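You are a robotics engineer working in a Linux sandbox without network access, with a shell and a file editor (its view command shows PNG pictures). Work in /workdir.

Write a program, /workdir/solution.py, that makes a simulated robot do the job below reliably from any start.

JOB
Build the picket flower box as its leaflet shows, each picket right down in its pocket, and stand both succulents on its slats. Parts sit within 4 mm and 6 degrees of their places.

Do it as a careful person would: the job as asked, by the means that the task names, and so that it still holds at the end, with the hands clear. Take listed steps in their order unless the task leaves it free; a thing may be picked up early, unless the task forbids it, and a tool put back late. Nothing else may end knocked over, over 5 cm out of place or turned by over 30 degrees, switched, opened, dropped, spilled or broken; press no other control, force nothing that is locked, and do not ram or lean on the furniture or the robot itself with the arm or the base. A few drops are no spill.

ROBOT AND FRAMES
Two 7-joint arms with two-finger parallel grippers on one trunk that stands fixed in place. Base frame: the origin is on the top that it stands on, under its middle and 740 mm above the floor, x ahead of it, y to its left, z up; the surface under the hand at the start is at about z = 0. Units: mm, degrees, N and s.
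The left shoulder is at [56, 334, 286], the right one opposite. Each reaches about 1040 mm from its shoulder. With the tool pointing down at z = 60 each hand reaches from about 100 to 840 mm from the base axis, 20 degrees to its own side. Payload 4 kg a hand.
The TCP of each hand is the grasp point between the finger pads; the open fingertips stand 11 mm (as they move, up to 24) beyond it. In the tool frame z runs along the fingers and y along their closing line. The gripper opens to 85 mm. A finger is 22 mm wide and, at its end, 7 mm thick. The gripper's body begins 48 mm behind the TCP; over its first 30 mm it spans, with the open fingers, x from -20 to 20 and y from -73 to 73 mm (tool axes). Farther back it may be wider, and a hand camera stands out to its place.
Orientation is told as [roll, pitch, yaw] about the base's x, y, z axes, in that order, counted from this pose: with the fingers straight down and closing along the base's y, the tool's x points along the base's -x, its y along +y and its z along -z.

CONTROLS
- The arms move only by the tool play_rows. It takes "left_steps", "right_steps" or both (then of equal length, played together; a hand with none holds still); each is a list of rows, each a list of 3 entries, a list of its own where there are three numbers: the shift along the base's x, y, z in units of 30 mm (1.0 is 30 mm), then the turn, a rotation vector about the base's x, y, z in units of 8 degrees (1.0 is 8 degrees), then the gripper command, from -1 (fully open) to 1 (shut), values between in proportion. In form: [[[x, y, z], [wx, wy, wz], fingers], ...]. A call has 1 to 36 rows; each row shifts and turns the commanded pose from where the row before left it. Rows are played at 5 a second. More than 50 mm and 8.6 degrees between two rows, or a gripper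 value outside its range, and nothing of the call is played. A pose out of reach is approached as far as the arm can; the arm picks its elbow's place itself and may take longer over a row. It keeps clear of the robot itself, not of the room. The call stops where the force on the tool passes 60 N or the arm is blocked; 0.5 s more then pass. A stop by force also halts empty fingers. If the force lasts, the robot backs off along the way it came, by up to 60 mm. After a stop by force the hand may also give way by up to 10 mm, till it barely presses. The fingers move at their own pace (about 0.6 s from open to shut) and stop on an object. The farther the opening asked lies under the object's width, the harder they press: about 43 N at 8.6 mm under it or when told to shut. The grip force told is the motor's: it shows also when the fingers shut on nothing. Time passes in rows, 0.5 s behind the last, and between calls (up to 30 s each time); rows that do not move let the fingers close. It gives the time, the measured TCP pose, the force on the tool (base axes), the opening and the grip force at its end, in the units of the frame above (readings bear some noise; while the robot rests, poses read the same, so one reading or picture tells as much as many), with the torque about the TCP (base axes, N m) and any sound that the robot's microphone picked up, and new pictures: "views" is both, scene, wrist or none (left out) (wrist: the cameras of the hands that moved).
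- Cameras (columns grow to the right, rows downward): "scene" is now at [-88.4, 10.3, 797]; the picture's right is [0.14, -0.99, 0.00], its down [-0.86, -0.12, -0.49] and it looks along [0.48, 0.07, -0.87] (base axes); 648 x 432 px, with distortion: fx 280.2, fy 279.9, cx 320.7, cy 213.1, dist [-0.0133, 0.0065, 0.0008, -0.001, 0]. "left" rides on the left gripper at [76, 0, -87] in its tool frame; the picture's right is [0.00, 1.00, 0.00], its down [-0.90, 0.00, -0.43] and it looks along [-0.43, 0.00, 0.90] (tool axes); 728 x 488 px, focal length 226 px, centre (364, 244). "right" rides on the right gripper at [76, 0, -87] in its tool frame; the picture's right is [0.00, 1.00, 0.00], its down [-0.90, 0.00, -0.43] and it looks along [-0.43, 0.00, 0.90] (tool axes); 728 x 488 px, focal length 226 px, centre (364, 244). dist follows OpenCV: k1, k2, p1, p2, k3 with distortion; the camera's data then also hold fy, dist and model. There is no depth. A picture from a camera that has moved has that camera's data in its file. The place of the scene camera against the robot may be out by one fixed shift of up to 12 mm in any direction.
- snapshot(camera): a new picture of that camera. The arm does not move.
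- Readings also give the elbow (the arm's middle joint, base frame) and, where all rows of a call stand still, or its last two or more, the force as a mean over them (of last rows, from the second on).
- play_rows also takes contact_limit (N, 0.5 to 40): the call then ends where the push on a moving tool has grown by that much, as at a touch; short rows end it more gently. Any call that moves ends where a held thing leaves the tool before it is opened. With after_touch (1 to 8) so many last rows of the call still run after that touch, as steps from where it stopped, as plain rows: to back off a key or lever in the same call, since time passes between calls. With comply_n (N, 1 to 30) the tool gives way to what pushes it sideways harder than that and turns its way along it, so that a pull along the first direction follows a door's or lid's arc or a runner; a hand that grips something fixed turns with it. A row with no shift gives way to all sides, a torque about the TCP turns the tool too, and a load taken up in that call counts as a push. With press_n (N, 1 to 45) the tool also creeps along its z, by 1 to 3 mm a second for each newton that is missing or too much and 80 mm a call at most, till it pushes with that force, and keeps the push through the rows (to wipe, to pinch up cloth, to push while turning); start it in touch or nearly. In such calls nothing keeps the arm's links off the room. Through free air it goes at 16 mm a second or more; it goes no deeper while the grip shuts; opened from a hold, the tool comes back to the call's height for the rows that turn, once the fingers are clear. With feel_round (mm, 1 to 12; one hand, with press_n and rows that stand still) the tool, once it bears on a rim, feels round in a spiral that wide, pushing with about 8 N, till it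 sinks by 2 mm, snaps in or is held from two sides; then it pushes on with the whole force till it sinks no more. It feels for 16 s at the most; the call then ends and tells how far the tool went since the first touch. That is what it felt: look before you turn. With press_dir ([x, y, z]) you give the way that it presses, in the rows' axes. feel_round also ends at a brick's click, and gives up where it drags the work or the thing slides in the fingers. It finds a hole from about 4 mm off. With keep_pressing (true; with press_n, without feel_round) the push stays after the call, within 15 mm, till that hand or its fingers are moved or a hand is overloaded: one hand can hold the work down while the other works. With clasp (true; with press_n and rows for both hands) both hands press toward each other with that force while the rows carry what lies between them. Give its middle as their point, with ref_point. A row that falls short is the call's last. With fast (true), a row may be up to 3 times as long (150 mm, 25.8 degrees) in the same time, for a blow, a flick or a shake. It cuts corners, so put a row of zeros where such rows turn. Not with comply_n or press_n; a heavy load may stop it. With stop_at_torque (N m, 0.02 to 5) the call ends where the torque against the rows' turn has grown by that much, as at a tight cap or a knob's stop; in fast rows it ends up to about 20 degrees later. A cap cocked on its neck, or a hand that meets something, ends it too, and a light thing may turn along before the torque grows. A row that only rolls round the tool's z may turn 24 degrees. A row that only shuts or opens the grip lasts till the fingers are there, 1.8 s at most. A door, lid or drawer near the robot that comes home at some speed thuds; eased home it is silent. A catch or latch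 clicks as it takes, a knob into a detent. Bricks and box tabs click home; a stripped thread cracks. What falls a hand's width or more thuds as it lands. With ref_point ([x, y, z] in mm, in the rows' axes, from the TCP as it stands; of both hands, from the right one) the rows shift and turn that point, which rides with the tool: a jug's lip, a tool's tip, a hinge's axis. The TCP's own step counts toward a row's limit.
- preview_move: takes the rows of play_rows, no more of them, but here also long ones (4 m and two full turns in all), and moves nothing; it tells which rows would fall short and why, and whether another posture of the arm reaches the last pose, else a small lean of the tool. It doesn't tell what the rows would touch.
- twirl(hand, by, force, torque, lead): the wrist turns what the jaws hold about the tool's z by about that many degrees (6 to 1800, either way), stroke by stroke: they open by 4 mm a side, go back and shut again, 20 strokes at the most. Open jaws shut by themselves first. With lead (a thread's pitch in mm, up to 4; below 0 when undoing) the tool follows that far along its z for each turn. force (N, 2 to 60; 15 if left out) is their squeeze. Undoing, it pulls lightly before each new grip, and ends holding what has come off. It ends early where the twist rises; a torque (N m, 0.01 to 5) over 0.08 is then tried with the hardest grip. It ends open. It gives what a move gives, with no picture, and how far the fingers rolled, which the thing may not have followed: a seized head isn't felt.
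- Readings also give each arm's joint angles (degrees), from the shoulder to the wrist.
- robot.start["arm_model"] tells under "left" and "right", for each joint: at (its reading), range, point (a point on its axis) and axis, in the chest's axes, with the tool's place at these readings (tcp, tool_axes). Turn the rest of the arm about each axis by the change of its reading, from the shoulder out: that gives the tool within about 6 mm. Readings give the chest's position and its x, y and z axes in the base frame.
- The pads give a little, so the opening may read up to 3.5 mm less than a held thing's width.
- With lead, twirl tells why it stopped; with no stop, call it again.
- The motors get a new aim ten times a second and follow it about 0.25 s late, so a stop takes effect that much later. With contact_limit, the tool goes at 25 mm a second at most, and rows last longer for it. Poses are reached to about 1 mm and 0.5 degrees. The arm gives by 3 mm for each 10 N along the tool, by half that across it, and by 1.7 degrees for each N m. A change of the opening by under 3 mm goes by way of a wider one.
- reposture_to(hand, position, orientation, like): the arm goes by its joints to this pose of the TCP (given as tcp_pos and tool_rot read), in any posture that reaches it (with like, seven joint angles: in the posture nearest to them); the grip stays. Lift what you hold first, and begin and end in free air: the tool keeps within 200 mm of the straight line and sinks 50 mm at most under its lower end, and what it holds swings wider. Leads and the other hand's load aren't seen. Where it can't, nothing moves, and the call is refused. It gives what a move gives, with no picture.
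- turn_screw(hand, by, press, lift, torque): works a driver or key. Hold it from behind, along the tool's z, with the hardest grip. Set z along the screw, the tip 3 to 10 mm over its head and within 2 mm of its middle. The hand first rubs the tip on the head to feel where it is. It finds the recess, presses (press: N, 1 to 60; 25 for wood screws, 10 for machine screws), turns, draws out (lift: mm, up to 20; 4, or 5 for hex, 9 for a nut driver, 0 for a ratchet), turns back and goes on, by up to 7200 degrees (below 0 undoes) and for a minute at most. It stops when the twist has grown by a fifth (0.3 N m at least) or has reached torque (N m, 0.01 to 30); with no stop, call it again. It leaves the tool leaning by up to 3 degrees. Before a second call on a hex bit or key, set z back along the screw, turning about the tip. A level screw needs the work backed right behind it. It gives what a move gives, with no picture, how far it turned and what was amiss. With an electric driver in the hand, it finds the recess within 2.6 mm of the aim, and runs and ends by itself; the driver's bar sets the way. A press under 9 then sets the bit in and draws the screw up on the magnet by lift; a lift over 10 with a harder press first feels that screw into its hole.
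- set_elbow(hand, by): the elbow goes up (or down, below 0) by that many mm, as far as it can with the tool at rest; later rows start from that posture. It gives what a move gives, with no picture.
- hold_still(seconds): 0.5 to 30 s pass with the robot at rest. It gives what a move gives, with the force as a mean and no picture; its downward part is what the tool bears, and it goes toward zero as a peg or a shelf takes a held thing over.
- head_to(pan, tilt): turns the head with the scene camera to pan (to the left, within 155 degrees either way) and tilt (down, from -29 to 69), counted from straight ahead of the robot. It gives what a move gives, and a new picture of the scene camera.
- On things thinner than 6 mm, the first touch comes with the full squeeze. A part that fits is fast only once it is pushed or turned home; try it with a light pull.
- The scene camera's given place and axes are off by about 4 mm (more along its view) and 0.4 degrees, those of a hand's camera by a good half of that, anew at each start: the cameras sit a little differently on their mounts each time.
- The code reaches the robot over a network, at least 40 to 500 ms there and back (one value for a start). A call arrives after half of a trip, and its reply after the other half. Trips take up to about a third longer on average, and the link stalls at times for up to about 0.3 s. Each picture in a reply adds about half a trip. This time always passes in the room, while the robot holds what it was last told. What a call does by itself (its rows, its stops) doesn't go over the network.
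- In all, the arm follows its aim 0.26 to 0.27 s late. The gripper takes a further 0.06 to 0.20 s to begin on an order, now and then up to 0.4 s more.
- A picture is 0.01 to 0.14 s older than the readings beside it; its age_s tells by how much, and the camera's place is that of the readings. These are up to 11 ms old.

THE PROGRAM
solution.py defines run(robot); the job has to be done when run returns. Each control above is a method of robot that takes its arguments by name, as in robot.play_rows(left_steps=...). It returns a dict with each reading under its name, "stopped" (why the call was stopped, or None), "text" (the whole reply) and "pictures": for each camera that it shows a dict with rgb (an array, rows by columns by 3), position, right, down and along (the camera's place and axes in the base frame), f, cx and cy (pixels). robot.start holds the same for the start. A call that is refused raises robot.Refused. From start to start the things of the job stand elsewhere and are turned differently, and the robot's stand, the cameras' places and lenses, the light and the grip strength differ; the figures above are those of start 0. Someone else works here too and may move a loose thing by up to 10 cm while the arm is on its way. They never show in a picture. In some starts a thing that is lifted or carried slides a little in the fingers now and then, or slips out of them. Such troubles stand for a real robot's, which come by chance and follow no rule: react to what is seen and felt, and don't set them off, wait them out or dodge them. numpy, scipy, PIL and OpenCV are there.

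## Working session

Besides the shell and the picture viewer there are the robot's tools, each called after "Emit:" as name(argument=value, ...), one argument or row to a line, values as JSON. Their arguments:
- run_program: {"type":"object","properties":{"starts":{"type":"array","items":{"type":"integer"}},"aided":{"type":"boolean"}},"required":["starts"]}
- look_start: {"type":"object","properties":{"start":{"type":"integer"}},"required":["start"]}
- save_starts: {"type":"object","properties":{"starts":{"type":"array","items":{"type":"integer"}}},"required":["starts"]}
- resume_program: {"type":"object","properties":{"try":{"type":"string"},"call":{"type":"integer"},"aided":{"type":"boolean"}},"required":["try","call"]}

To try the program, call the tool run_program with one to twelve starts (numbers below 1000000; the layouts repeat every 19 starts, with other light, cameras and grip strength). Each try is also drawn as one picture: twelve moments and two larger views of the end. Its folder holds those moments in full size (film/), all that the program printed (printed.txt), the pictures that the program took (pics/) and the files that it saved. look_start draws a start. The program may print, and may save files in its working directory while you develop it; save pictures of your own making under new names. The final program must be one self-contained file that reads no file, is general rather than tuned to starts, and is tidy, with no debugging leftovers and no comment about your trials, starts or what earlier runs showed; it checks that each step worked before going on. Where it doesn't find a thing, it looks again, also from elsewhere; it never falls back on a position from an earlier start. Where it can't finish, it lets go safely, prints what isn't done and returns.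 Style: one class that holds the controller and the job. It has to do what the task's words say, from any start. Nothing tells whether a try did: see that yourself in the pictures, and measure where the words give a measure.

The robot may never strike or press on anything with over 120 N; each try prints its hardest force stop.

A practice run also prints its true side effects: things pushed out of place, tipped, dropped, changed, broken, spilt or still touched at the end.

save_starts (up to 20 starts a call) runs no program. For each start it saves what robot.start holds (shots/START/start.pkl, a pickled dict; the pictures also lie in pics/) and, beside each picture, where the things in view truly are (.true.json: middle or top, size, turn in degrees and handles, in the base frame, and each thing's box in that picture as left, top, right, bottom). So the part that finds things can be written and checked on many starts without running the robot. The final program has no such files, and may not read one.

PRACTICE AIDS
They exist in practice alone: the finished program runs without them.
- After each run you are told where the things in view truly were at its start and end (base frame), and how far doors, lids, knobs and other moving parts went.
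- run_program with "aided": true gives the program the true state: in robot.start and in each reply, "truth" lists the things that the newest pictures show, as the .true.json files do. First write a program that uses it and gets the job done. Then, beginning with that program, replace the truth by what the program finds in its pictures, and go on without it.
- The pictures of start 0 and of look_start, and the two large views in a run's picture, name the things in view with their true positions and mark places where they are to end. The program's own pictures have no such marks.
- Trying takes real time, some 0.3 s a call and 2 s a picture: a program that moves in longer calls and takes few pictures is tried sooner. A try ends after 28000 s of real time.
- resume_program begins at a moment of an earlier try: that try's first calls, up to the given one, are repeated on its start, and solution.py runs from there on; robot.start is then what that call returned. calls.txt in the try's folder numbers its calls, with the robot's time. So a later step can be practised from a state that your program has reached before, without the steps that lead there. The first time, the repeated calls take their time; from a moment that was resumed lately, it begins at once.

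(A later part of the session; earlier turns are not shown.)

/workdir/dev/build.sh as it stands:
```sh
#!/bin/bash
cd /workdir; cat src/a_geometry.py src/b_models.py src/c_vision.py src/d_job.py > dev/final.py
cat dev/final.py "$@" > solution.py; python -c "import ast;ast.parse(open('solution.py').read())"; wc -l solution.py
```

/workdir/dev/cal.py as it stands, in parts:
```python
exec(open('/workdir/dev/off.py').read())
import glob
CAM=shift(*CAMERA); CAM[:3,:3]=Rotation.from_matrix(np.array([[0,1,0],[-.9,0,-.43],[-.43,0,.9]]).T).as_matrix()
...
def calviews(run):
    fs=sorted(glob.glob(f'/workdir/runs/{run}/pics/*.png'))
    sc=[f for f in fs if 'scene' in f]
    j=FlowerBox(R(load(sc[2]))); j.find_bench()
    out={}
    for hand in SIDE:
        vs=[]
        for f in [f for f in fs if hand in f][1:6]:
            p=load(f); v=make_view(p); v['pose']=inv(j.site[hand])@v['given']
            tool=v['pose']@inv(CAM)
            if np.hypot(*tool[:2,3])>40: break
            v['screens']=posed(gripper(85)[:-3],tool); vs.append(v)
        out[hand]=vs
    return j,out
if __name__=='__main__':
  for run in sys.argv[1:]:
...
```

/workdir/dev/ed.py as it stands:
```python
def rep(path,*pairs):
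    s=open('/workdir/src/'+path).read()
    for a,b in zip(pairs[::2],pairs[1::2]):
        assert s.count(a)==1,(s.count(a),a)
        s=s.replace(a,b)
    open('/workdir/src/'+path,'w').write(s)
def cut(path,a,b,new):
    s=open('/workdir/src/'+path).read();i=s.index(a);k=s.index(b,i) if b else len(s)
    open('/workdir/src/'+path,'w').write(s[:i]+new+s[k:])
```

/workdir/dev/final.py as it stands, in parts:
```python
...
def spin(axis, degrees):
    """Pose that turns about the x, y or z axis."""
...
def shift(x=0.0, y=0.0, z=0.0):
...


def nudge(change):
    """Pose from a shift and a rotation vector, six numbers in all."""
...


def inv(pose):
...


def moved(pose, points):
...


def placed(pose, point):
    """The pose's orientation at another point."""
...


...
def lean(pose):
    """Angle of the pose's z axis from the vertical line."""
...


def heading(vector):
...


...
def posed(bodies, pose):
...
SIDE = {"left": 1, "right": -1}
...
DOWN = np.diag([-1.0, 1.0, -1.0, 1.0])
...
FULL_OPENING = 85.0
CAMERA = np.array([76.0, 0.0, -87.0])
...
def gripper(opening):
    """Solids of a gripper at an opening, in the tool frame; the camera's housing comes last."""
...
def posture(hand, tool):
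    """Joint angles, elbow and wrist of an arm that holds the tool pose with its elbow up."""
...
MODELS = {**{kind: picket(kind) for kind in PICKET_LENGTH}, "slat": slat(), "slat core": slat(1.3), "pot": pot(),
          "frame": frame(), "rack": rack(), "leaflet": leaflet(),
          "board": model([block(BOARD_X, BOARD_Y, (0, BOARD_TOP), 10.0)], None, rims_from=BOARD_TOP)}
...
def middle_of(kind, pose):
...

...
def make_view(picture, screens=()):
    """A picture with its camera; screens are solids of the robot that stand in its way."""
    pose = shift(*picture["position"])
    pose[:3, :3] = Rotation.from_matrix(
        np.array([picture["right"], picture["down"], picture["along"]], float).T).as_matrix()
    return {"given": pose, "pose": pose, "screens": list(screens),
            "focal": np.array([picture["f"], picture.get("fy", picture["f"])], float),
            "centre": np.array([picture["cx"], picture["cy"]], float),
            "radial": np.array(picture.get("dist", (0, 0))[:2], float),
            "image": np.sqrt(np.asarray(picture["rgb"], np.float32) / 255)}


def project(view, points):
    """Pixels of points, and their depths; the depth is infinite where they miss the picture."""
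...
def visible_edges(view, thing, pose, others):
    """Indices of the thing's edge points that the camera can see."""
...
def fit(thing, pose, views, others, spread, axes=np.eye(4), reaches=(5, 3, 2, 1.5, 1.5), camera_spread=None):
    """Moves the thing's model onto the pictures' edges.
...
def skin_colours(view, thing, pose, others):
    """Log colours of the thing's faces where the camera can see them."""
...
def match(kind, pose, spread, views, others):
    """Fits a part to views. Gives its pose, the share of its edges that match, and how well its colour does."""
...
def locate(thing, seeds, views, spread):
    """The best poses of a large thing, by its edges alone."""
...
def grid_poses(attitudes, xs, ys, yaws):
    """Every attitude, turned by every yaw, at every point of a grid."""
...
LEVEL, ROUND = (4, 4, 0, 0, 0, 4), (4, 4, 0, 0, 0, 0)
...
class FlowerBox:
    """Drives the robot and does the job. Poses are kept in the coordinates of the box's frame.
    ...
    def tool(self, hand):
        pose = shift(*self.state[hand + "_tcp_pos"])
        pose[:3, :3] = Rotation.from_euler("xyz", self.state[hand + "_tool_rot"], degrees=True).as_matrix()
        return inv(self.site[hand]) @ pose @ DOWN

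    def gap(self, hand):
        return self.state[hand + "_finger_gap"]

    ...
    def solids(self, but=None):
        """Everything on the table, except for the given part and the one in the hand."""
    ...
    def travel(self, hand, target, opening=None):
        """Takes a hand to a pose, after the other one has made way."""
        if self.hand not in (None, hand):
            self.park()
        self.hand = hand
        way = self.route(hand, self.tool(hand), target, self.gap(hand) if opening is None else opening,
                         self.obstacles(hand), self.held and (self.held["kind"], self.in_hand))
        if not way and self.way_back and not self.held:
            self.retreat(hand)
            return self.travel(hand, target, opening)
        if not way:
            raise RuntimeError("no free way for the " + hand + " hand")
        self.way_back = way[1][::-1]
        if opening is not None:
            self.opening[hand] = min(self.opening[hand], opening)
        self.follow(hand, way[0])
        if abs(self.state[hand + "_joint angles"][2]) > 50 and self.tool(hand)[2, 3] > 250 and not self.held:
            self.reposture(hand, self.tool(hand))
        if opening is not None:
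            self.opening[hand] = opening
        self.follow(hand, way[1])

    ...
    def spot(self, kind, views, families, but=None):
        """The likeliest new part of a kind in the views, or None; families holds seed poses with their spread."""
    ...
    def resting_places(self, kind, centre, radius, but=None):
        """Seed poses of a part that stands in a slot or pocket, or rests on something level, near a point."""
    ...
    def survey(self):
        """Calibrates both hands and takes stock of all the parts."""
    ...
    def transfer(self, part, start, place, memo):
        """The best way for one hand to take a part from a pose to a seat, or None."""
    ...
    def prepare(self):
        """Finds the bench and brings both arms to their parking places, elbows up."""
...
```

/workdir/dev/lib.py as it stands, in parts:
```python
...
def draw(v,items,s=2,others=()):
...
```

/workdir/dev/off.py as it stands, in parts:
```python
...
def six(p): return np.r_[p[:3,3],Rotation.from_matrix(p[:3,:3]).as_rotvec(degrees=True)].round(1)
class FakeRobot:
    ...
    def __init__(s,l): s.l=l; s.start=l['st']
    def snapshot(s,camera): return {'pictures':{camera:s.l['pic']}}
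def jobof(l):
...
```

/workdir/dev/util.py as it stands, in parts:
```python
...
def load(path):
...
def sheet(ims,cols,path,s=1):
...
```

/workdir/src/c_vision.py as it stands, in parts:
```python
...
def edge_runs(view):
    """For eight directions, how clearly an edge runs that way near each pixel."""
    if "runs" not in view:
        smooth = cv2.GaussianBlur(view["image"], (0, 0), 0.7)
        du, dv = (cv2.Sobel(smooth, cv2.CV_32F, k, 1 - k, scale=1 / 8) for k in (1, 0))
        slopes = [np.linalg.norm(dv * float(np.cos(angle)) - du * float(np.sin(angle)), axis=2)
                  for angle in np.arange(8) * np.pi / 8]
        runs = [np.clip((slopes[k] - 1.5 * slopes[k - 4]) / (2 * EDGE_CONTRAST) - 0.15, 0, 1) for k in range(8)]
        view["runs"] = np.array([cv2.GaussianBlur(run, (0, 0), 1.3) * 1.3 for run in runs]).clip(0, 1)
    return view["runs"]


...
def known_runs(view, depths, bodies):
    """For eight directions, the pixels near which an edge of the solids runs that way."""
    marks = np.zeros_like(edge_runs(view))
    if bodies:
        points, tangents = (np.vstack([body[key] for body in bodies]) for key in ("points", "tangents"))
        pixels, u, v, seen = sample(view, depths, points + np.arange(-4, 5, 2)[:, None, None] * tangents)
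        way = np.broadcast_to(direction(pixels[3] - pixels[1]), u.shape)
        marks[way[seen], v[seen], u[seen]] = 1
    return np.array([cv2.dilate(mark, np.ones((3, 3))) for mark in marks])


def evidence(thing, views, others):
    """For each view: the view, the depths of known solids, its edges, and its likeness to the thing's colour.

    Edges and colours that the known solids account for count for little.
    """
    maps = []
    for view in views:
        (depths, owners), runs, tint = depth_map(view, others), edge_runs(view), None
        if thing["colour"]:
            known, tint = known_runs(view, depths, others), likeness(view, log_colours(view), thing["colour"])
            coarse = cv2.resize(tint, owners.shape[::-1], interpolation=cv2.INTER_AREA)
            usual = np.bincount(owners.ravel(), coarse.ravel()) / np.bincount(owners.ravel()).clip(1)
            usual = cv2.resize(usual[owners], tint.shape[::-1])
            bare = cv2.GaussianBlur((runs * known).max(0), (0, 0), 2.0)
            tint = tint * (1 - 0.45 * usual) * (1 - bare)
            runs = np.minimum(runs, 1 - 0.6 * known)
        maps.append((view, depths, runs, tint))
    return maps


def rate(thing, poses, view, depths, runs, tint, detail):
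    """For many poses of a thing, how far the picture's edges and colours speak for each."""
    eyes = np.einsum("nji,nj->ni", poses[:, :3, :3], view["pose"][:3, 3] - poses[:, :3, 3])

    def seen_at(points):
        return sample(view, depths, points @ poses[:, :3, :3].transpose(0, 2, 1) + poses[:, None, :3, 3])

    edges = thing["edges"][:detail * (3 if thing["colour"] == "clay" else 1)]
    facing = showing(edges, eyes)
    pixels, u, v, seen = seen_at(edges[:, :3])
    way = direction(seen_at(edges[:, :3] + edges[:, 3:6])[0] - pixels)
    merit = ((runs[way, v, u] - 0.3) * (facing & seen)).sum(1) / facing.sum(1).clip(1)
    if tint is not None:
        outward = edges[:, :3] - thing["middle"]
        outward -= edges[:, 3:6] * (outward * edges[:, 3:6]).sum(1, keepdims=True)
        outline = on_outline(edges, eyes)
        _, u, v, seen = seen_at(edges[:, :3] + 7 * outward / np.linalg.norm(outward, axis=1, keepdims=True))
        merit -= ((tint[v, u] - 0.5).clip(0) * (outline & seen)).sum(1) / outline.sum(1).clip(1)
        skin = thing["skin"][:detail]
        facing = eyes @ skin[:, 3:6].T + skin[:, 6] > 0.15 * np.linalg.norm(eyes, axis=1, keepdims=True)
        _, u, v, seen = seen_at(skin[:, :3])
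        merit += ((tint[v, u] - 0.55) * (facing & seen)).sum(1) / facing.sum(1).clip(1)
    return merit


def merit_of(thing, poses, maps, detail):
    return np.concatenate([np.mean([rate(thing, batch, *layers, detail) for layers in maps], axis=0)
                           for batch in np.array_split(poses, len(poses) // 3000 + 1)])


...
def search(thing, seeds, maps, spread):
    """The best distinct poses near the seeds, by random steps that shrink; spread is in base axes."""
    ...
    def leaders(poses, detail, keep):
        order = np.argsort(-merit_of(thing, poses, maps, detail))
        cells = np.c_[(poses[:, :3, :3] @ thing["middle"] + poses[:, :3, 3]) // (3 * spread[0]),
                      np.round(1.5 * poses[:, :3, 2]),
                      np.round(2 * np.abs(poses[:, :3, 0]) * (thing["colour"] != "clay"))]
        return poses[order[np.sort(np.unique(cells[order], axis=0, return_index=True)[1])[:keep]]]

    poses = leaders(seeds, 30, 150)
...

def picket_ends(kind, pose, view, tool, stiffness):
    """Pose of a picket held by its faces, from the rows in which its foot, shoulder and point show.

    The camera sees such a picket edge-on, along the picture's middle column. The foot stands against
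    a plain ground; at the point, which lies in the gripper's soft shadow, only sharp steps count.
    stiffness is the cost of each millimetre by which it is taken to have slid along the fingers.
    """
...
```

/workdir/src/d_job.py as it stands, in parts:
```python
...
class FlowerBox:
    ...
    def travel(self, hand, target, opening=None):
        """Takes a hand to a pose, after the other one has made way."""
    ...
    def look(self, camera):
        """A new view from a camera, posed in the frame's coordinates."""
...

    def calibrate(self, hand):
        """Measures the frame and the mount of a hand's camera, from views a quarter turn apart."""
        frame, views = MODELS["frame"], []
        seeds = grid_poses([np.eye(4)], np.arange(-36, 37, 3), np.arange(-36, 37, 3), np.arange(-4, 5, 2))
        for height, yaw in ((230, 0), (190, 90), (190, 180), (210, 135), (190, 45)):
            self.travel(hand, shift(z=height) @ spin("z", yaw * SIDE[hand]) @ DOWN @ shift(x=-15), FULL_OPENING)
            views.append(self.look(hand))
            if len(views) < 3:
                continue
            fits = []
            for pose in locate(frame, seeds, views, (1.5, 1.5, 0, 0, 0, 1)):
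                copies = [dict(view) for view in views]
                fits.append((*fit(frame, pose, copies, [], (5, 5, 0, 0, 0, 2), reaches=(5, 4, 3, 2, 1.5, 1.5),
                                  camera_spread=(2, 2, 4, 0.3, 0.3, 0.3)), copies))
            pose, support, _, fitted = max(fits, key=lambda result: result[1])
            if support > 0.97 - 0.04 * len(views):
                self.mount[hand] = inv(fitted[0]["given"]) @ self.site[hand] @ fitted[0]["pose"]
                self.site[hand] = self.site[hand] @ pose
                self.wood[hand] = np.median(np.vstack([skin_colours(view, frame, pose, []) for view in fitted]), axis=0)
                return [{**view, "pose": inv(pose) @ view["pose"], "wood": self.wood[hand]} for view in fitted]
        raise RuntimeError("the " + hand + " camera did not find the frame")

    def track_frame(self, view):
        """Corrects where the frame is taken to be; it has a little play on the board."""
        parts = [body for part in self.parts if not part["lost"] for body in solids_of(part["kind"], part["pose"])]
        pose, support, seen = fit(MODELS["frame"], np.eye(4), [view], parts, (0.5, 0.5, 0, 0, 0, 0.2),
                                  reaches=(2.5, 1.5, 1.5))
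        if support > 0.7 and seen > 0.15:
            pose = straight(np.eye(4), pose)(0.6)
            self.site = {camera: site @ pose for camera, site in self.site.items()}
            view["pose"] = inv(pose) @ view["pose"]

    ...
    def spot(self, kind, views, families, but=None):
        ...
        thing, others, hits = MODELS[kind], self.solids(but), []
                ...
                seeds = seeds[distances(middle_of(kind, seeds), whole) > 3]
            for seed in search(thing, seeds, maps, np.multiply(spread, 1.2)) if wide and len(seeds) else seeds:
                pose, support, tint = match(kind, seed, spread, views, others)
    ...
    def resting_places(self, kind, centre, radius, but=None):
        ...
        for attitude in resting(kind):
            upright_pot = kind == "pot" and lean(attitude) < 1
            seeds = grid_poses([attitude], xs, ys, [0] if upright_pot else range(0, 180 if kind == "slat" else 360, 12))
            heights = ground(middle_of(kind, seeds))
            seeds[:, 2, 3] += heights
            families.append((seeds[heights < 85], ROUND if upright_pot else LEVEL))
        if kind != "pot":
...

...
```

View /workdir/dev/m.png

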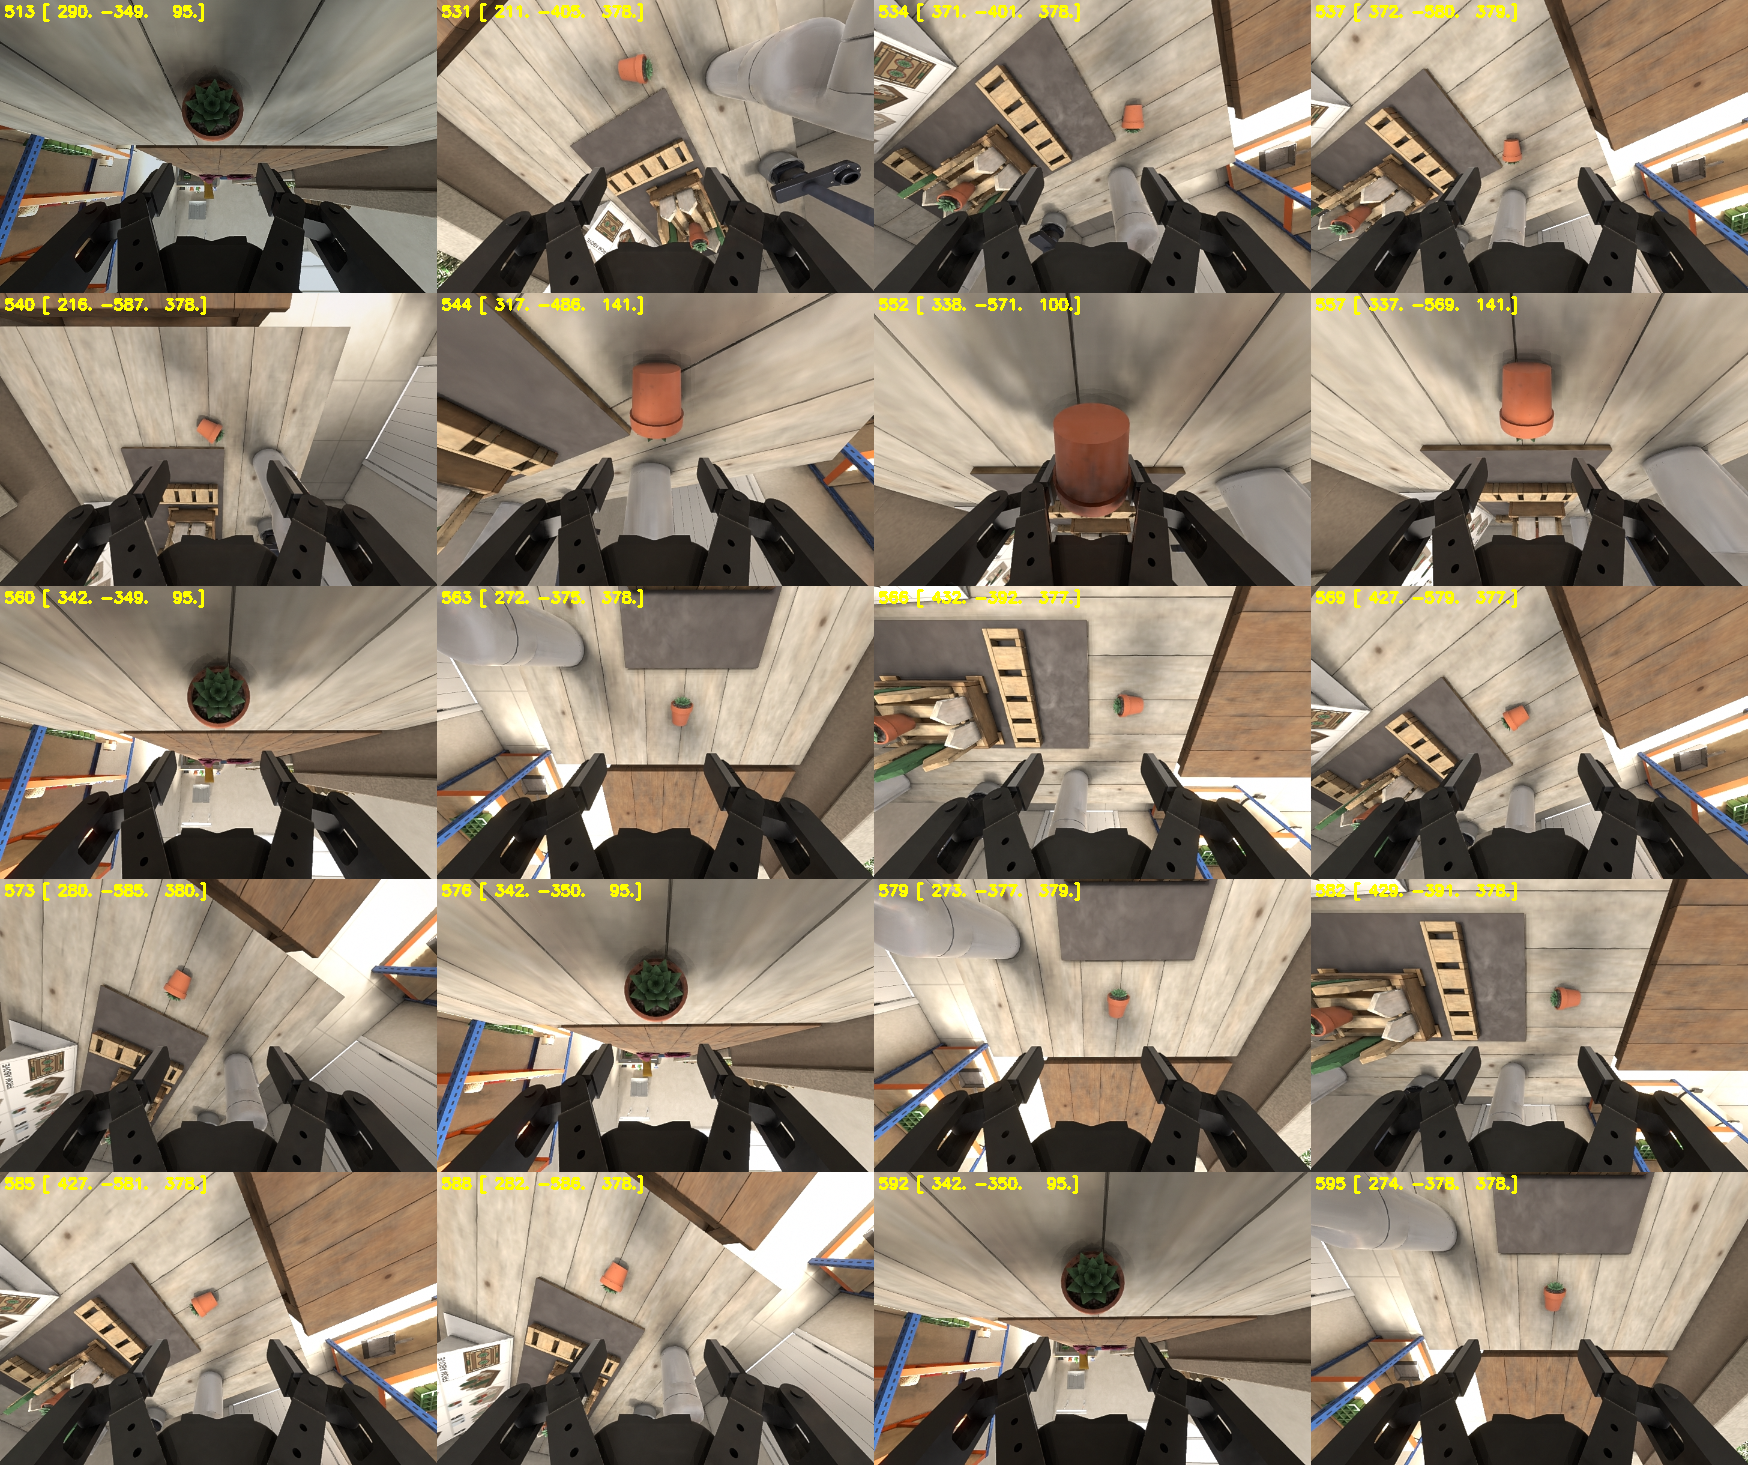

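```bash
cd /workdir; cat > dev/p75.py <<'E'
__name__='x'
exec(open('/workdir/dev/cal.py').read())
frame=MODELS['frame']
seeds = grid_poses([np.eye(4)], np.arange(-36, 37, 3), np.arange(-36, 37, 3), np.arange(-4, 5, 2))
def calibrated(run):
    j,out=calviews(run)
    for hand,views in out.items():
        views=views[:3];S=[]
        for v in views:
            fits=[fit(frame,p,[dict(v)],[],(4,4,4,0,0,2)) for p in locate(frame,seeds,[v],(1.5,1.5,2,0,0,1))[:2]]
            S.append(max(fits,key=lambda f:f[1])[0])
        A=np.vstack([np.c_[np.eye(3)[:,:2],-v['pose'][:3,:3]] for v in views])
        x=np.linalg.lstsq(A,np.concatenate([p[:3,3] for p in S]),rcond=None)[0]
        copies=[{**v,'pose':v['pose']@shift(*x[2:])} for v in views]
        pose,support,_=fit(frame,placed(S[0],(*x[:2],0)),copies,[],(5,5,0,0,0,2),reaches=(4,3,2,1.5,1.5),camera_spread=(2,2,4,.3,.3,.3))
        j.mount[hand]=inv(copies[0]["given"]) @ j.site[hand] @ copies[0]["pose"]; j.site[hand]=j.site[hand]@pose
        j.wood[hand]=np.median(np.vstack([skin_colours(view, frame, pose, []) for view in copies]), axis=0)
    return j
def V(j,run,n,gap=85):
    f=glob.glob(f'/workdir/runs/{run}/pics/{n:03d}_*.png')[0]; hand='left' if 'left' in f else 'right'
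    v=make_view(load(f)); tool=inv(j.site[hand])@v['given']@inv(CAM)
    v['pose']=inv(j.site[hand])@v['given']@j.mount[hand]; v['wood']=j.wood[hand]; v['screens']=posed(gripper(gap)[:-3],tool); v['tool']=tool; return v
E
cat > dev/t.py <<'E'
exec(open('/workdir/dev/p75.py').read())
run='019_start75'; j=calibrated(run)
views=[V(j,run,n) for n in (563,566,569,573)]
part=j.spot('pot',views,j.resting_places('pot',(25,-480),240)); print(six(part['pose']),middle_of('pot',part['pose']),part['spread'])
ims=[]
for n in (557,560,576,592):
    v=V(j,run,n,74)
    p,s,t=match('pot',part['pose'],LEVEL,[v],j.solids()); print(n,six(p),middle_of('pot',p),s,t,v['wood'])
    c=skin_colours(v,MODELS['pot'],p,[]); print(len(c),np.median(c-v['wood'],axis=0))
    ims.append(draw(v,[('pot',p)],4)[500:1700,900:2000])
sheet(ims,4,'/workdir/dev/m.png',.45)
E
python dev/t.py
```

```text
[  24.  -515.7   19.6  -60.2   61.7   73. ] [  24.91 -480.4    26.44] (4, 4, 0, 0, 0, 4)
557 [  24.1 -514.6   19.6  -60.5   61.5   73.3] [  24.7  -479.3    26.44] 0.9074074074074074 0.9372711 [ 0.22 -0.3  -0.7 ]
488 [ 0.33 -0.03 -0.13]
560 [  23.  -519.    19.6  -59.3   62.2   71.9] [  24.69 -483.74   26.44] 0.6428571428571429 1.0 [ 0.22 -0.3  -0.7 ]
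0 [nan nan nan]
576 [  23.8 -518.6   19.6  -60.3   61.6   73.1] [  24.59 -483.3    26.44] 0.5517241379310345 1.0 [ 0.22 -0.3  -0.7 ]
0 [nan nan nan]
592 [  23.9 -519.2   19.6  -60.3   61.6   73.1] [  24.73 -483.88   26.44] 0.6491228070175439 1.0 [ 0.22 -0.3  -0.7 ]
0 [nan nan nan]
numpy/_core/fromnumeric.py:3860: RuntimeWarning: Mean of empty slice.
  return _methods._mean(a, axis=axis, dtype=dtype,
numpy/_core/_methods.py:136: RuntimeWarning: invalid value encountered in divide
  ret = um.true_divide(
```

View /workdir/dev/m.png

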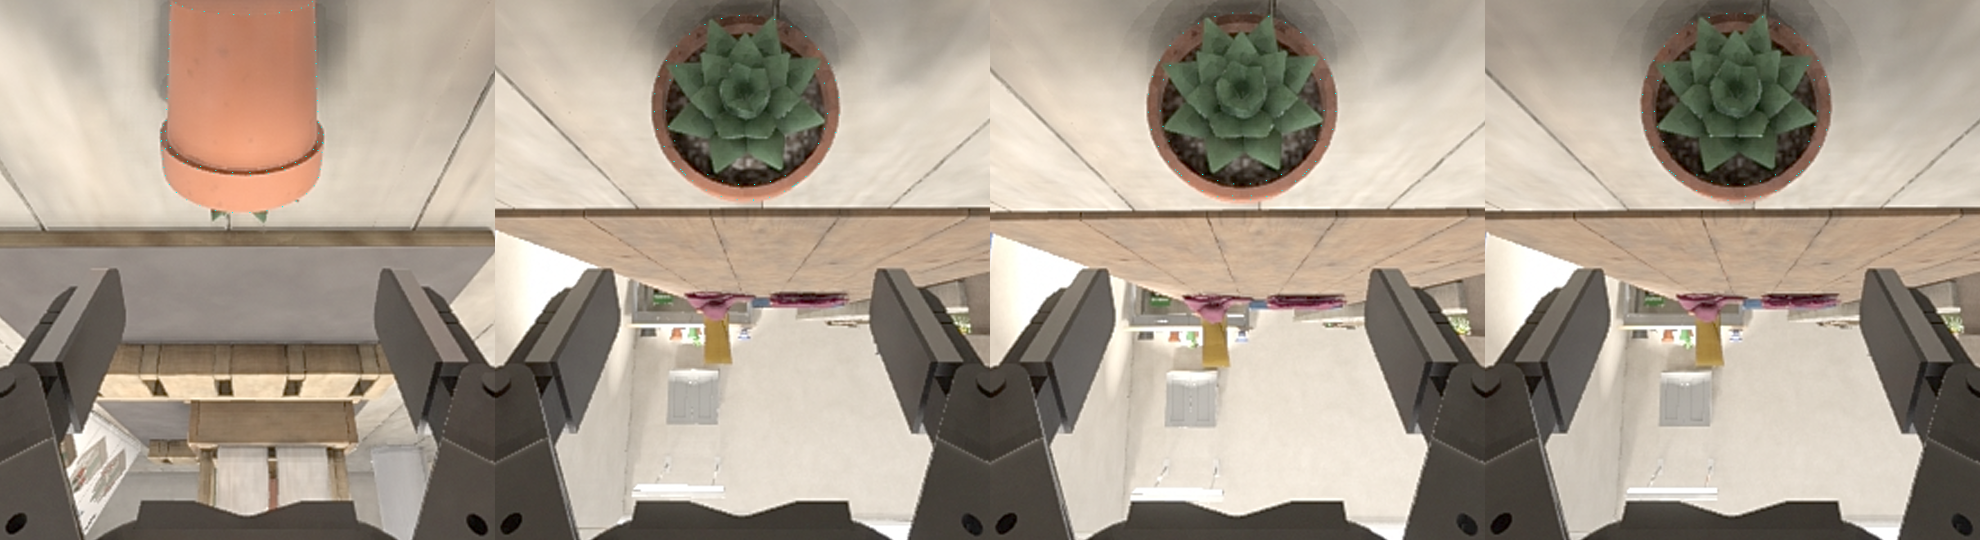

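```bash
cd /workdir; cat > dev/t.py <<'E'
exec(open('/workdir/dev/p75.py').read())
run='019_start75'; j=calibrated(run)
views=[V(j,run,n) for n in (563,566,569,573)]
part=j.spot('pot',views,j.resting_places('pot',(25,-480),240))
pickle.dump((j.site,j.mount,j.wood,part),open('/workdir/dev/t.pkl','wb'))
def dr(v,p,s=7):
    im=cv2.resize((v['image']**1.0*255).astype(np.uint8),None,fx=s,fy=s,interpolation=cv2.INTER_CUBIC); t=MODELS['pot']
    for u in project(v,moved(p,t['edges'][visible_edges(v,t,p,[]),:3]))[0]: cv2.circle(im,(int((u[0]+.5)*s),int((u[1]+.5)*s)),3,(0,255,255),-1)
    return im[120*s:250*s,300*s:430*s]
ims=[]
for n in (560,):
    v=V(j,run,n,74)
    p,s,t=match('pot',part['pose'],LEVEL,[v],j.solids()); print(six(v['tool']))
    ims+=[dr(v,part['pose']),dr(v,p)]
sheet(ims,2,'/workdir/dev/m.png',1)
E
python dev/t.py
```

```text
[  25.1 -464.1   95.8   99.1   97.3  -45.7]
```

View /workdir/dev/m.png

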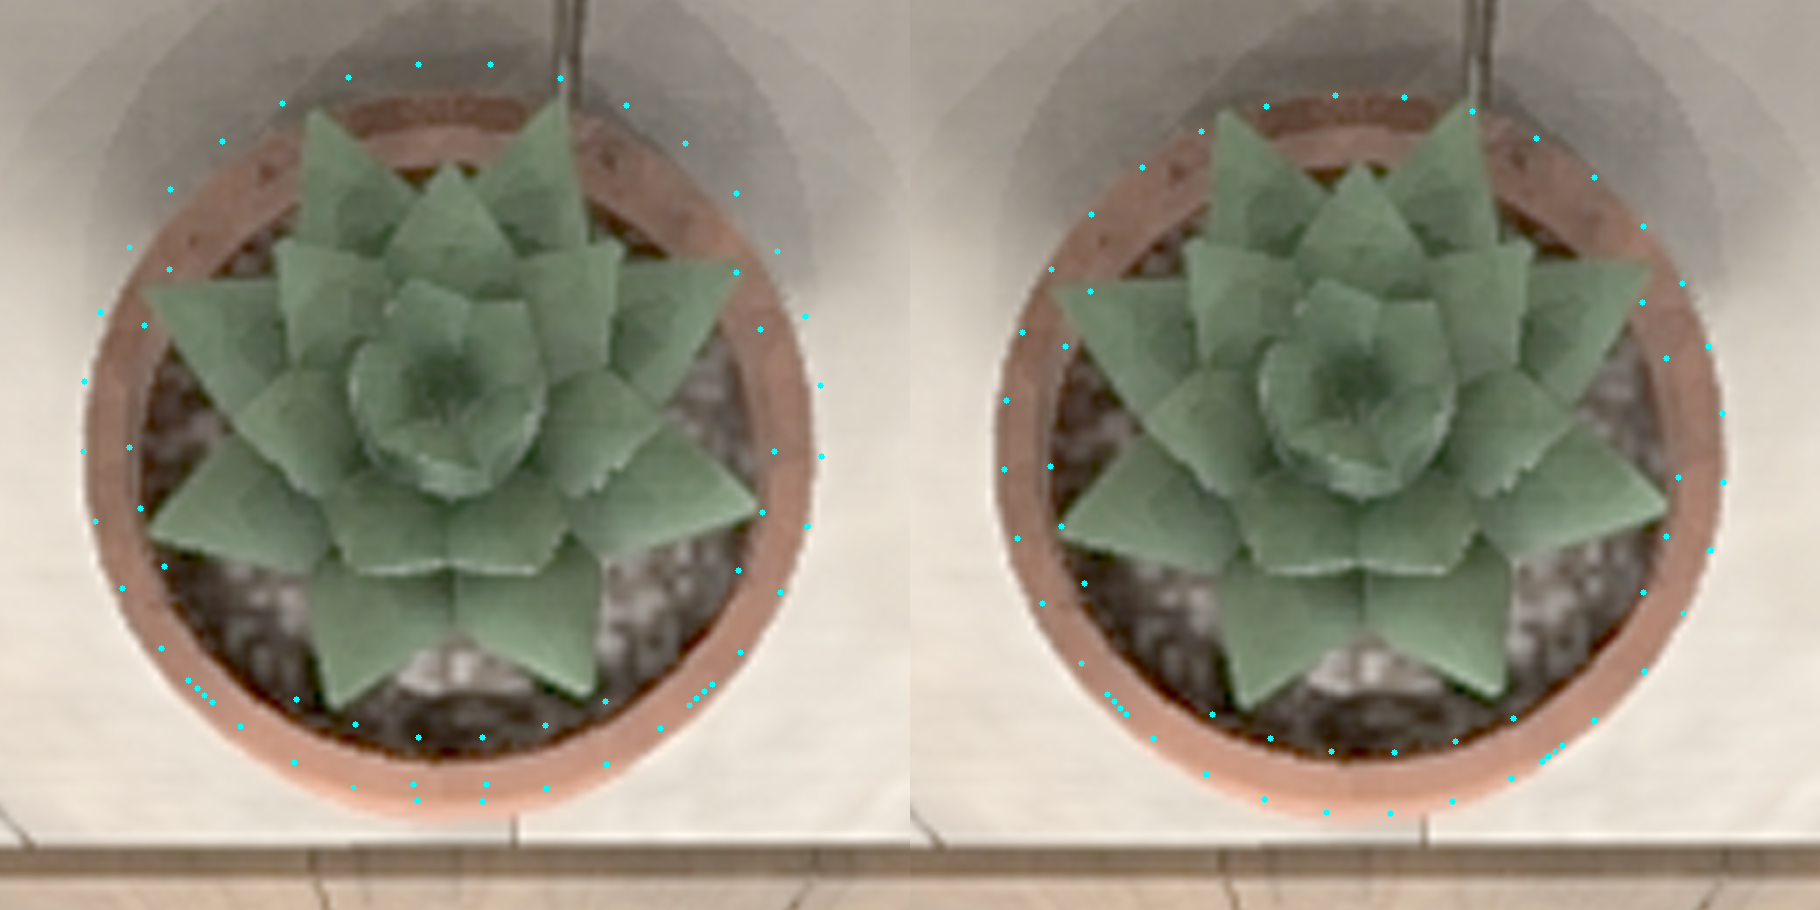

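```bash
cd /workdir; cat > dev/replay.py <<'E'
# replays the opening (prepare + survey + first plan) of a run from its pictures, with an ideal arm
exec(open('/workdir/dev/off.py').read())
import glob,resource
CAM=shift(*CAMERA); CAM[:3,:3]=Rotation.from_matrix(np.array([[0,1,0],[-.9,0,-.43],[-.43,0,.9]]).T).as_matrix()
class R:
    class Refused(Exception): pass
    def __init__(s,run):
        fs=sorted(glob.glob(f'/workdir/runs/{run}/pics/*.png'))
        s.q={c:[f for f in fs if c in f][1:] for c in ('left','right','scene')}; s.q['scene'].pop(0)
        s.t={}
        for h in SIDE:
            p=make_view(load([f for f in fs if h in f][0])); s.t[h]=p['given']@inv(CAM)
        s.start=s.st()
    def st(s):
        d={'stopped':None}
        for h in SIDE:
            q,el,_=posture(h,s.t[h])
            d.update({h+'_tcp_pos':s.t[h][:3,3].tolist(),h+'_tool_rot':Rotation.from_matrix((s.t[h]@DOWN)[:3,:3]).as_euler('xyz',degrees=True).tolist(),h+'_finger_gap':85.,h+'_elbow':el,h+'_joint angles':q})
        return d
    def head_to(s,**k): return s.st()
    def reposture_to(s,hand,position,orientation,like):
        p=shift(*position);p[:3,:3]=Rotation.from_euler('xyz',orientation,degrees=True).as_matrix(); s.t[hand]=p@DOWN; return s.st()
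    def play_rows(s,**k):
        for h in SIDE:
            for a,b,_ in k.get(h+'_steps',[]): s.t[h]=placed(nudge(np.r_[0,0,0,np.array(b)*8])@s.t[h],s.t[h][:3,3]+np.array(a)*30)
        return s.st()
    def snapshot(s,camera):
        if camera=='scene': return {'pictures':{camera:load(s.q[camera].pop(0))}}
        c=(s.t[camera]@CAM)[:3,3]
        f=min(s.q[camera][:6],key=lambda f:np.linalg.norm(json.load(open(f[:-4]+'.json'))['position']-c))
        return {'pictures':{camera:load(f)}}
def peak(): return resource.getrusage(resource.RUSAGE_SELF).ru_maxrss//1024
if __name__=='__main__':
  for run in sys.argv[1:]:
    t=time.process_time(); print(run,'import',peak())
    j=FlowerBox(R(run)); j.prepare(); print('prepare',peak())
    sp=j.spot
    def spot(kind,*a,**k):
        r=sp(kind,*a,**k); print(' ',kind,r and middle_of(kind,j.site['left']@r['pose']).round(0),peak(),'%.0fs'%(time.process_time()-t),flush=True); return r
    j.spot=spot; j.survey()
    for h in SIDE: print(h,six(j.site[h]),six(j.mount[h]))
    m=j.transfer(j.parts[10],j.parts[10]['pose'],j.seats[0],{}); print('plan',bool(m),peak(),'%.0fs'%(time.process_time()-t))
E
python dev/replay.py 019_start70
```

```text
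019_start70 import 89
prepare 147
  green [ 425. -205.   97.] 293 9s
  green [427. 204.  97.] 293 11s
  pine [ 309. -204.   83.] 293 12s
  pine [ 367. -205.   83.] 295 13s
  pine [252. 205.  83.] 295 15s
  pine [368. 204.  83.] 295 16s
  white [311. 205.  70.] 295 17s
  white [ 193. -203.   70.] 295 18s
  white [ 252. -204.   70.] 295 19s
  white [196. 206.  70.] 295 20s
  slat [281. 345.  19.] 384 30s
  slat [281. 285.  19.] 430 41s
  pot [ 202. -358.   48.] 519 70s
  pot [ 383. -348.   48.] 519 96s
left [265.4   0.4  -0.    0.    0.   -0.4] [-2.3 -0.9 -1.1  0.   0.   0.1]
right [264.6  -0.7   0.    0.    0.   -0.1] [ 1.3  0.4 -1.2  0.1 -0.2 -0.1]
plan True 519 96s
```

```bash
cd /workdir; cat > dev/t.py <<'E'
__name__='x'
exec(open('/workdir/dev/replay.py').read())
import tracemalloc
tracemalloc.start()
stats={}
def wrap(name,holder=None):
    f=getattr(holder,name) if holder else globals()[name]
    def g(*a,**k):
        tracemalloc.reset_peak(); c=tracemalloc.get_traced_memory()[0]; t=time.process_time(); r=f(*a,**k); c2,p=tracemalloc.get_traced_memory()
        s=stats.setdefault(name,[0,0,0,0]); s[0]=max(s[0],c>>20); s[1]=max(s[1],(p-c)>>20); s[2]=max(s[2],p>>20); s[3]+=round(time.process_time()-t,1); return r
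    setattr(holder,name,g) if holder else globals().__setitem__(name,g)
for n in ('evidence','tinted','search','match'): wrap(n)
wrap('resting_places',FlowerBox)
j=FlowerBox(R('019_start70')); j.prepare(); j.survey()
for k,v in stats.items(): print(k,'before,own,total,time',v)
E
python dev/t.py
```

```text
evidence before,own,total,time [150, 143, 249, 11.600000000000001]
search before,own,total,time [219, 91, 311, 67.9]
match before,own,total,time [219, 0, 219, 25.899999999999956]
resting_places before,own,total,time [150, 126, 276, 2.0]
tinted before,own,total,time [226, 46, 273, 2.0]
```

```bash
cd /workdir; cp -r src dev/src_v1; python - <<'E'
import sys; sys.path.insert(0,'dev')
from ed import *
rep('c_vision.py',
'''        view["runs"] = np.array([cv2.GaussianBlur(run, (0, 0), 1.3) * 1.3 for run in runs]).clip(0, 1)
''','''        view["runs"] = np.array([(cv2.GaussianBlur(run, (0, 0), 1.3) * 1.3).clip(0, 1) for run in runs], np.float16)
''',
'''    marks = np.zeros_like(edge_runs(view))
''','''    marks = np.zeros(edge_runs(view).shape, np.uint8)
''',
'''    return np.array([cv2.dilate(mark, np.ones((3, 3))) for mark in marks])
''','''    return np.array([cv2.dilate(mark, np.ones((3, 3))) for mark in marks]) > 0
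''',
'''            bare = cv2.GaussianBlur((runs * known).max(0), (0, 0), 2.0)
            tint = tint * (1 - 0.45 * usual) * (1 - bare)
            runs = np.minimum(runs, 1 - 0.6 * known)
''','''            bare = cv2.GaussianBlur(np.where(known, runs, 0).max(0).astype(np.float32), (0, 0), 2.0)
            tint = (tint * (1 - 0.45 * usual) * (1 - bare)).astype(np.float32)
            runs = np.minimum(runs, 0.4, out=runs.copy(), where=known)
''',
'''    merit = ((runs[way, v, u] - 0.3) * (facing & seen))''','''    merit = ((runs[way, v, u].astype(float) - 0.3) * (facing & seen))''',
'''np.array_split(poses, len(poses) // 3000 + 1)])''','''np.array_split(poses, len(poses) * detail // 15000 + 1)])''',
'''        order = np.argsort(-merit_of(thing, poses, maps, detail))
''','''        poses = poses[np.argsort(-merit_of(thing, poses, maps, detail))[:20000]]
''',
'''        return poses[order[np.sort(np.unique(cells[order], axis=0, return_index=True)[1])[:keep]]]
''','''        return poses[np.sort(np.unique(cells, axis=0, return_index=True)[1])[:keep]]
''',
'''def picket_ends(''','''def every_way(kind, poses):
    """A part's poses, each turned about its middle to every heading."""
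    turns = np.array([spin("z", yaw) for yaw in range(0, 180 if kind == "slat" else 360, 12)])
    middles = middle_of(kind, poses)
    poses = turns.astype(np.float32)[:, None] @ poses.astype(np.float32)
    poses[..., :3, 3] += middles - middle_of(kind, poses)
    return poses.reshape(-1, 4, 4)


def picket_ends(''')
rep('d_job.py',
'''            for seed in search(thing, seeds''','''            if wide and spread == LEVEL:
                seeds = every_way(kind, seeds)
            for seed in search(thing, seeds''',
'''            upright_pot = kind == "pot" and lean(attitude) < 1
            seeds = grid_poses([attitude], xs, ys, [0] if upright_pot else range(0, 180 if kind == "slat" else 360, 12))
''','''            seeds = grid_poses([attitude], xs, ys, [0])
''',
'''ROUND if upright_pot else LEVEL))''','''ROUND if kind == "pot" and lean(attitude) < 1 else LEVEL))''')
cut('d_job.py','    def calibrate(self, hand):','    def track_frame(','''    def calibrate(self, hand):
        """Measures the frame and the mount of a hand's camera, from views a quarter turn apart.

        Each view by itself shows the frame shifted by the mount's error, which turns with the hand.
        """
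        frame, views, sightings = MODELS["frame"], [], []
        seeds = grid_poses([np.eye(4)], np.arange(-36, 37, 3), np.arange(-36, 37, 3), np.arange(-4, 5, 2))
        for height, yaw in ((230, 0), (190, 90), (190, 180), (210, 135), (190, 45), (250, 90), (220, 0), (230, 180)):
            self.travel(hand, shift(z=height) @ spin("z", yaw * SIDE[hand]) @ DOWN @ shift(x=-15), FULL_OPENING)
            view = self.look(hand)
            pose, support, _ = max((fit(frame, seed, [view], [], (4, 4, 4, 0, 0, 2))
                                    for seed in locate(frame, seeds, [view], (1.5, 1.5, 2, 0, 0, 1))),
                                   key=lambda result: result[1])
            if support > 0.92 - 0.01 * (yaw > 0) - 0.08:
                views.append(view)
                sightings.append(pose)
            if len(views) < 3:
                continue
            slopes = np.vstack([np.c_[np.eye(3, 2), -view["pose"][:3, :3]] for view in views])
            x, y, *error = np.linalg.lstsq(slopes, np.hstack([pose[:3, 3] for pose in sightings]), rcond=None)[0]
            fitted = [{**view, "pose": view["pose"] @ shift(*error)} for view in views]
            pose, support, _ = fit(frame, placed(sightings[0], (x, y, 0)), fitted, [], (5, 5, 0, 0, 0, 2),
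                                   camera_spread=(2, 2, 4, 0.3, 0.3, 0.3))
            if support > 0.94 - 0.03 * len(views):
                self.mount[hand] = inv(fitted[0]["given"]) @ self.site[hand] @ fitted[0]["pose"]
                self.site[hand] = self.site[hand] @ pose
                self.wood[hand] = np.median(np.vstack([skin_colours(view, frame, pose, []) for view in fitted]), axis=0)
                return [{**view, "pose": inv(pose) @ view["pose"], "wood": self.wood[hand]} for view in fitted]
        raise RuntimeError("the " + hand + " camera did not find the frame")

''')
rep('d_job.py','0.92 - 0.01 * (yaw > 0) - 0.08','0.75')
E
python dev/replay.py 019_start70 019_start72
```

```text
019_start70 import 89
prepare 143
  green [ 426. -205.   97.] 233 9s
  green [427. 204.  97.] 233 10s
  pine [ 309. -204.   83.] 233 12s
  pine [ 367. -205.   83.] 233 13s
  pine [252. 205.  83.] 233 14s
  pine [368. 204.  83.] 233 15s
  white [311. 205.  70.] 233 16s
  white [ 193. -203.   70.] 233 17s
  white [ 252. -204.   70.] 233 18s
  white [196. 206.  70.] 233 19s
  slat [281. 345.  19.] 235 28s
  slat [281. 285.  19.] 235 36s
  pot [ 203. -358.   48.] 235 53s
  pot [ 384. -348.   48.] 235 68s
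left [265.4   0.4   0.    0.    0.   -0.4] [-2.5 -1.  -1.1  0.   0.1  0. ]
right [264.6  -0.7   0.    0.    0.   -0.1] [ 1.3  0.4 -1.2  0.1 -0.2 -0.1]
plan True 235 68s
019_start72 import 235
prepare 235Traceback (most recent call last):
  File "/workdir/dev/replay.py", line 40, in <module>
    j.spot=spot; j.survey()
                 ~~~~~~~~^^
  File "d_job", line 384, in survey
  File "d_job", line 204, in look
  File "/workdir/dev/replay.py", line 28, in snapshot
    if camera=='scene': return {'pictures':{camera:load(s.q[camera].pop(0))}}
                                                        ~~~~~~~~~~~~~~~^^^
IndexError: pop from empty list
```

```bash
cd /workdir; sed -i "s/load(s.q\[camera\].pop(0))/load(s.q[camera].pop(0) if len(s.q[camera])>1 else s.q[camera][0])/" dev/replay.py; cat > dev/t.py <<'E'
exec(open('/workdir/dev/p75.py').read())
run='019_start75'; j=calviews(run)[0]
j.site,j.mount,j.wood,part=pickle.load(open('/workdir/dev/t.pkl','rb'))
print(middle_of('pot',part['pose']))
for n in (557,560,576,592,607,627,643):
    v=V(j,run,n,74)
    for sp in (LEVEL,(4,4,1,0,0,4),(4,4,2,0,0,4),(2,2,2,0,0,4),(2,2,2,2,2,2)):
        p,s,t=match('pot',part['pose'],sp,[v],j.solids()); print(n,v['tool'][2,3].round(),sp,middle_of('pot',p),p[:3,2],'%.2f %.2f'%(s,t))
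E
python dev/t.py
```

```text
[  24.91 -480.4    26.44]
557 95.0 (4, 4, 0, 0, 0, 4) [  24.7  -479.3    26.44] [0.02 0.98 0.19] 0.91 0.94
557 95.0 (4, 4, 1, 0, 0, 4) [  24.7  -479.15   26.17] [0.02 0.98 0.19] 0.94 0.94
557 95.0 (4, 4, 2, 0, 0, 4) [  24.7  -479.12   26.11] [0.02 0.98 0.19] 0.94 0.95
557 95.0 (2, 2, 2, 0, 0, 4) [  24.7  -479.15   26.14] [0.02 0.98 0.19] 0.94 0.98
557 95.0 (2, 2, 2, 2, 2, 2) [  24.7  -479.17   26.16] [0.02 0.98 0.19] 0.92 0.94
560 96.0 (4, 4, 0, 0, 0, 4) [  24.69 -483.74   26.44] [0.05 0.98 0.19] 0.64 1.00
560 96.0 (4, 4, 1, 0, 0, 4) [  24.61 -482.56   27.49] [0.03 0.98 0.19] 0.88 1.00
560 96.0 (4, 4, 2, 0, 0, 4) [  24.62 -482.42   27.58] [0.03 0.98 0.19] 0.89 1.00
560 96.0 (2, 2, 2, 0, 0, 4) [  24.66 -482.25   27.64] [0.02 0.98 0.19] 0.93 1.00
560 96.0 (2, 2, 2, 2, 2, 2) [  24.67 -482.26   27.38] [0.02 0.98 0.2 ] 0.93 1.00
576 95.0 (4, 4, 0, 0, 0, 4) [  24.59 -483.3    26.44] [0.02 0.98 0.19] 0.55 1.00
576 95.0 (4, 4, 1, 0, 0, 4) [  24.54 -482.48   27.71] [0.03 0.98 0.19] 0.89 1.00
576 95.0 (4, 4, 2, 0, 0, 4) [  24.54 -482.3    27.83] [0.03 0.98 0.19] 0.89 1.00
576 95.0 (2, 2, 2, 0, 0, 4) [  24.64 -481.72   27.95] [0.02 0.98 0.19] 0.93 1.00
576 95.0 (2, 2, 2, 2, 2, 2) [  24.63 -481.9    27.53] [0.02 0.98 0.21] 0.95 1.00
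592 95.0 (4, 4, 0, 0, 0, 4) [  24.73 -483.88   26.44] [0.02 0.98 0.19] 0.65 1.00
592 95.0 (4, 4, 1, 0, 0, 4) [  24.77 -482.8    27.47] [0.02 0.98 0.19] 0.88 1.00
592 95.0 (4, 4, 2, 0, 0, 4) [  24.78 -482.67   27.57] [0.02 0.98 0.19] 0.88 1.00
592 95.0 (2, 2, 2, 0, 0, 4) [  24.76 -482.29   27.66] [0.02 0.98 0.19] 0.89 1.00
592 95.0 (2, 2, 2, 2, 2, 2) [  24.79 -482.01   27.28] [0.02 0.98 0.21] 0.91 1.00
607 96.0 (4, 4, 0, 0, 0, 4) [  24.52 -483.68   26.44] [0.01 0.98 0.19] 0.66 1.00
607 96.0 (4, 4, 1, 0, 0, 4) [  24.5  -482.77   27.41] [0.03 0.98 0.19] 0.86 1.00
607 96.0 (4, 4, 2, 0, 0, 4) [  24.49 -482.65   27.51] [0.03 0.98 0.19] 0.84 1.00
607 96.0 (2, 2, 2, 0, 0, 4) [  24.54 -482.49   27.56] [0.02 0.98 0.19] 0.86 1.00
607 96.0 (2, 2, 2, 2, 2, 2) [  24.52 -482.59   27.2 ] [0.02 0.98 0.21] 0.89 1.00
627 290.0 (4, 4, 0, 0, 0, 4) [  24.61 -480.95   26.44] [0.02 0.98 0.19] 0.86 0.94
627 290.0 (4, 4, 1, 0, 0, 4) [  24.63 -481.01   26.27] [0.02 0.98 0.19] 0.87 0.94
627 290.0 (4, 4, 2, 0, 0, 4) [  24.7  -481.16   25.81] [0.02 0.98 0.19] 0.87 0.94
627 290.0 (2, 2, 2, 0, 0, 4) [  24.68 -481.07   25.95] [0.02 0.98 0.19] 0.87 0.94
627 290.0 (2, 2, 2, 2, 2, 2) [  24.59 -480.68   26.39] [0.02 0.98 0.2 ] 0.87 0.94
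643 290.0 (4, 4, 0, 0, 0, 4) [  24.39 -480.76   26.44] [0.02 0.98 0.19] 0.84 0.93
643 290.0 (4, 4, 1, 0, 0, 4) [  24.42 -480.83   26.25] [0.02 0.98 0.19] 0.85 0.94
643 290.0 (4, 4, 2, 0, 0, 4) [  24.5  -480.99   25.74] [0.02 0.98 0.19] 0.86 0.94
643 290.0 (2, 2, 2, 0, 0, 4) [  24.5  -480.92   25.83] [0.02 0.98 0.19] 0.84 0.94
643 290.0 (2, 2, 2, 2, 2, 2) [  24.44 -480.63   26.19] [0.02 0.98 0.2 ] 0.85 0.94
```

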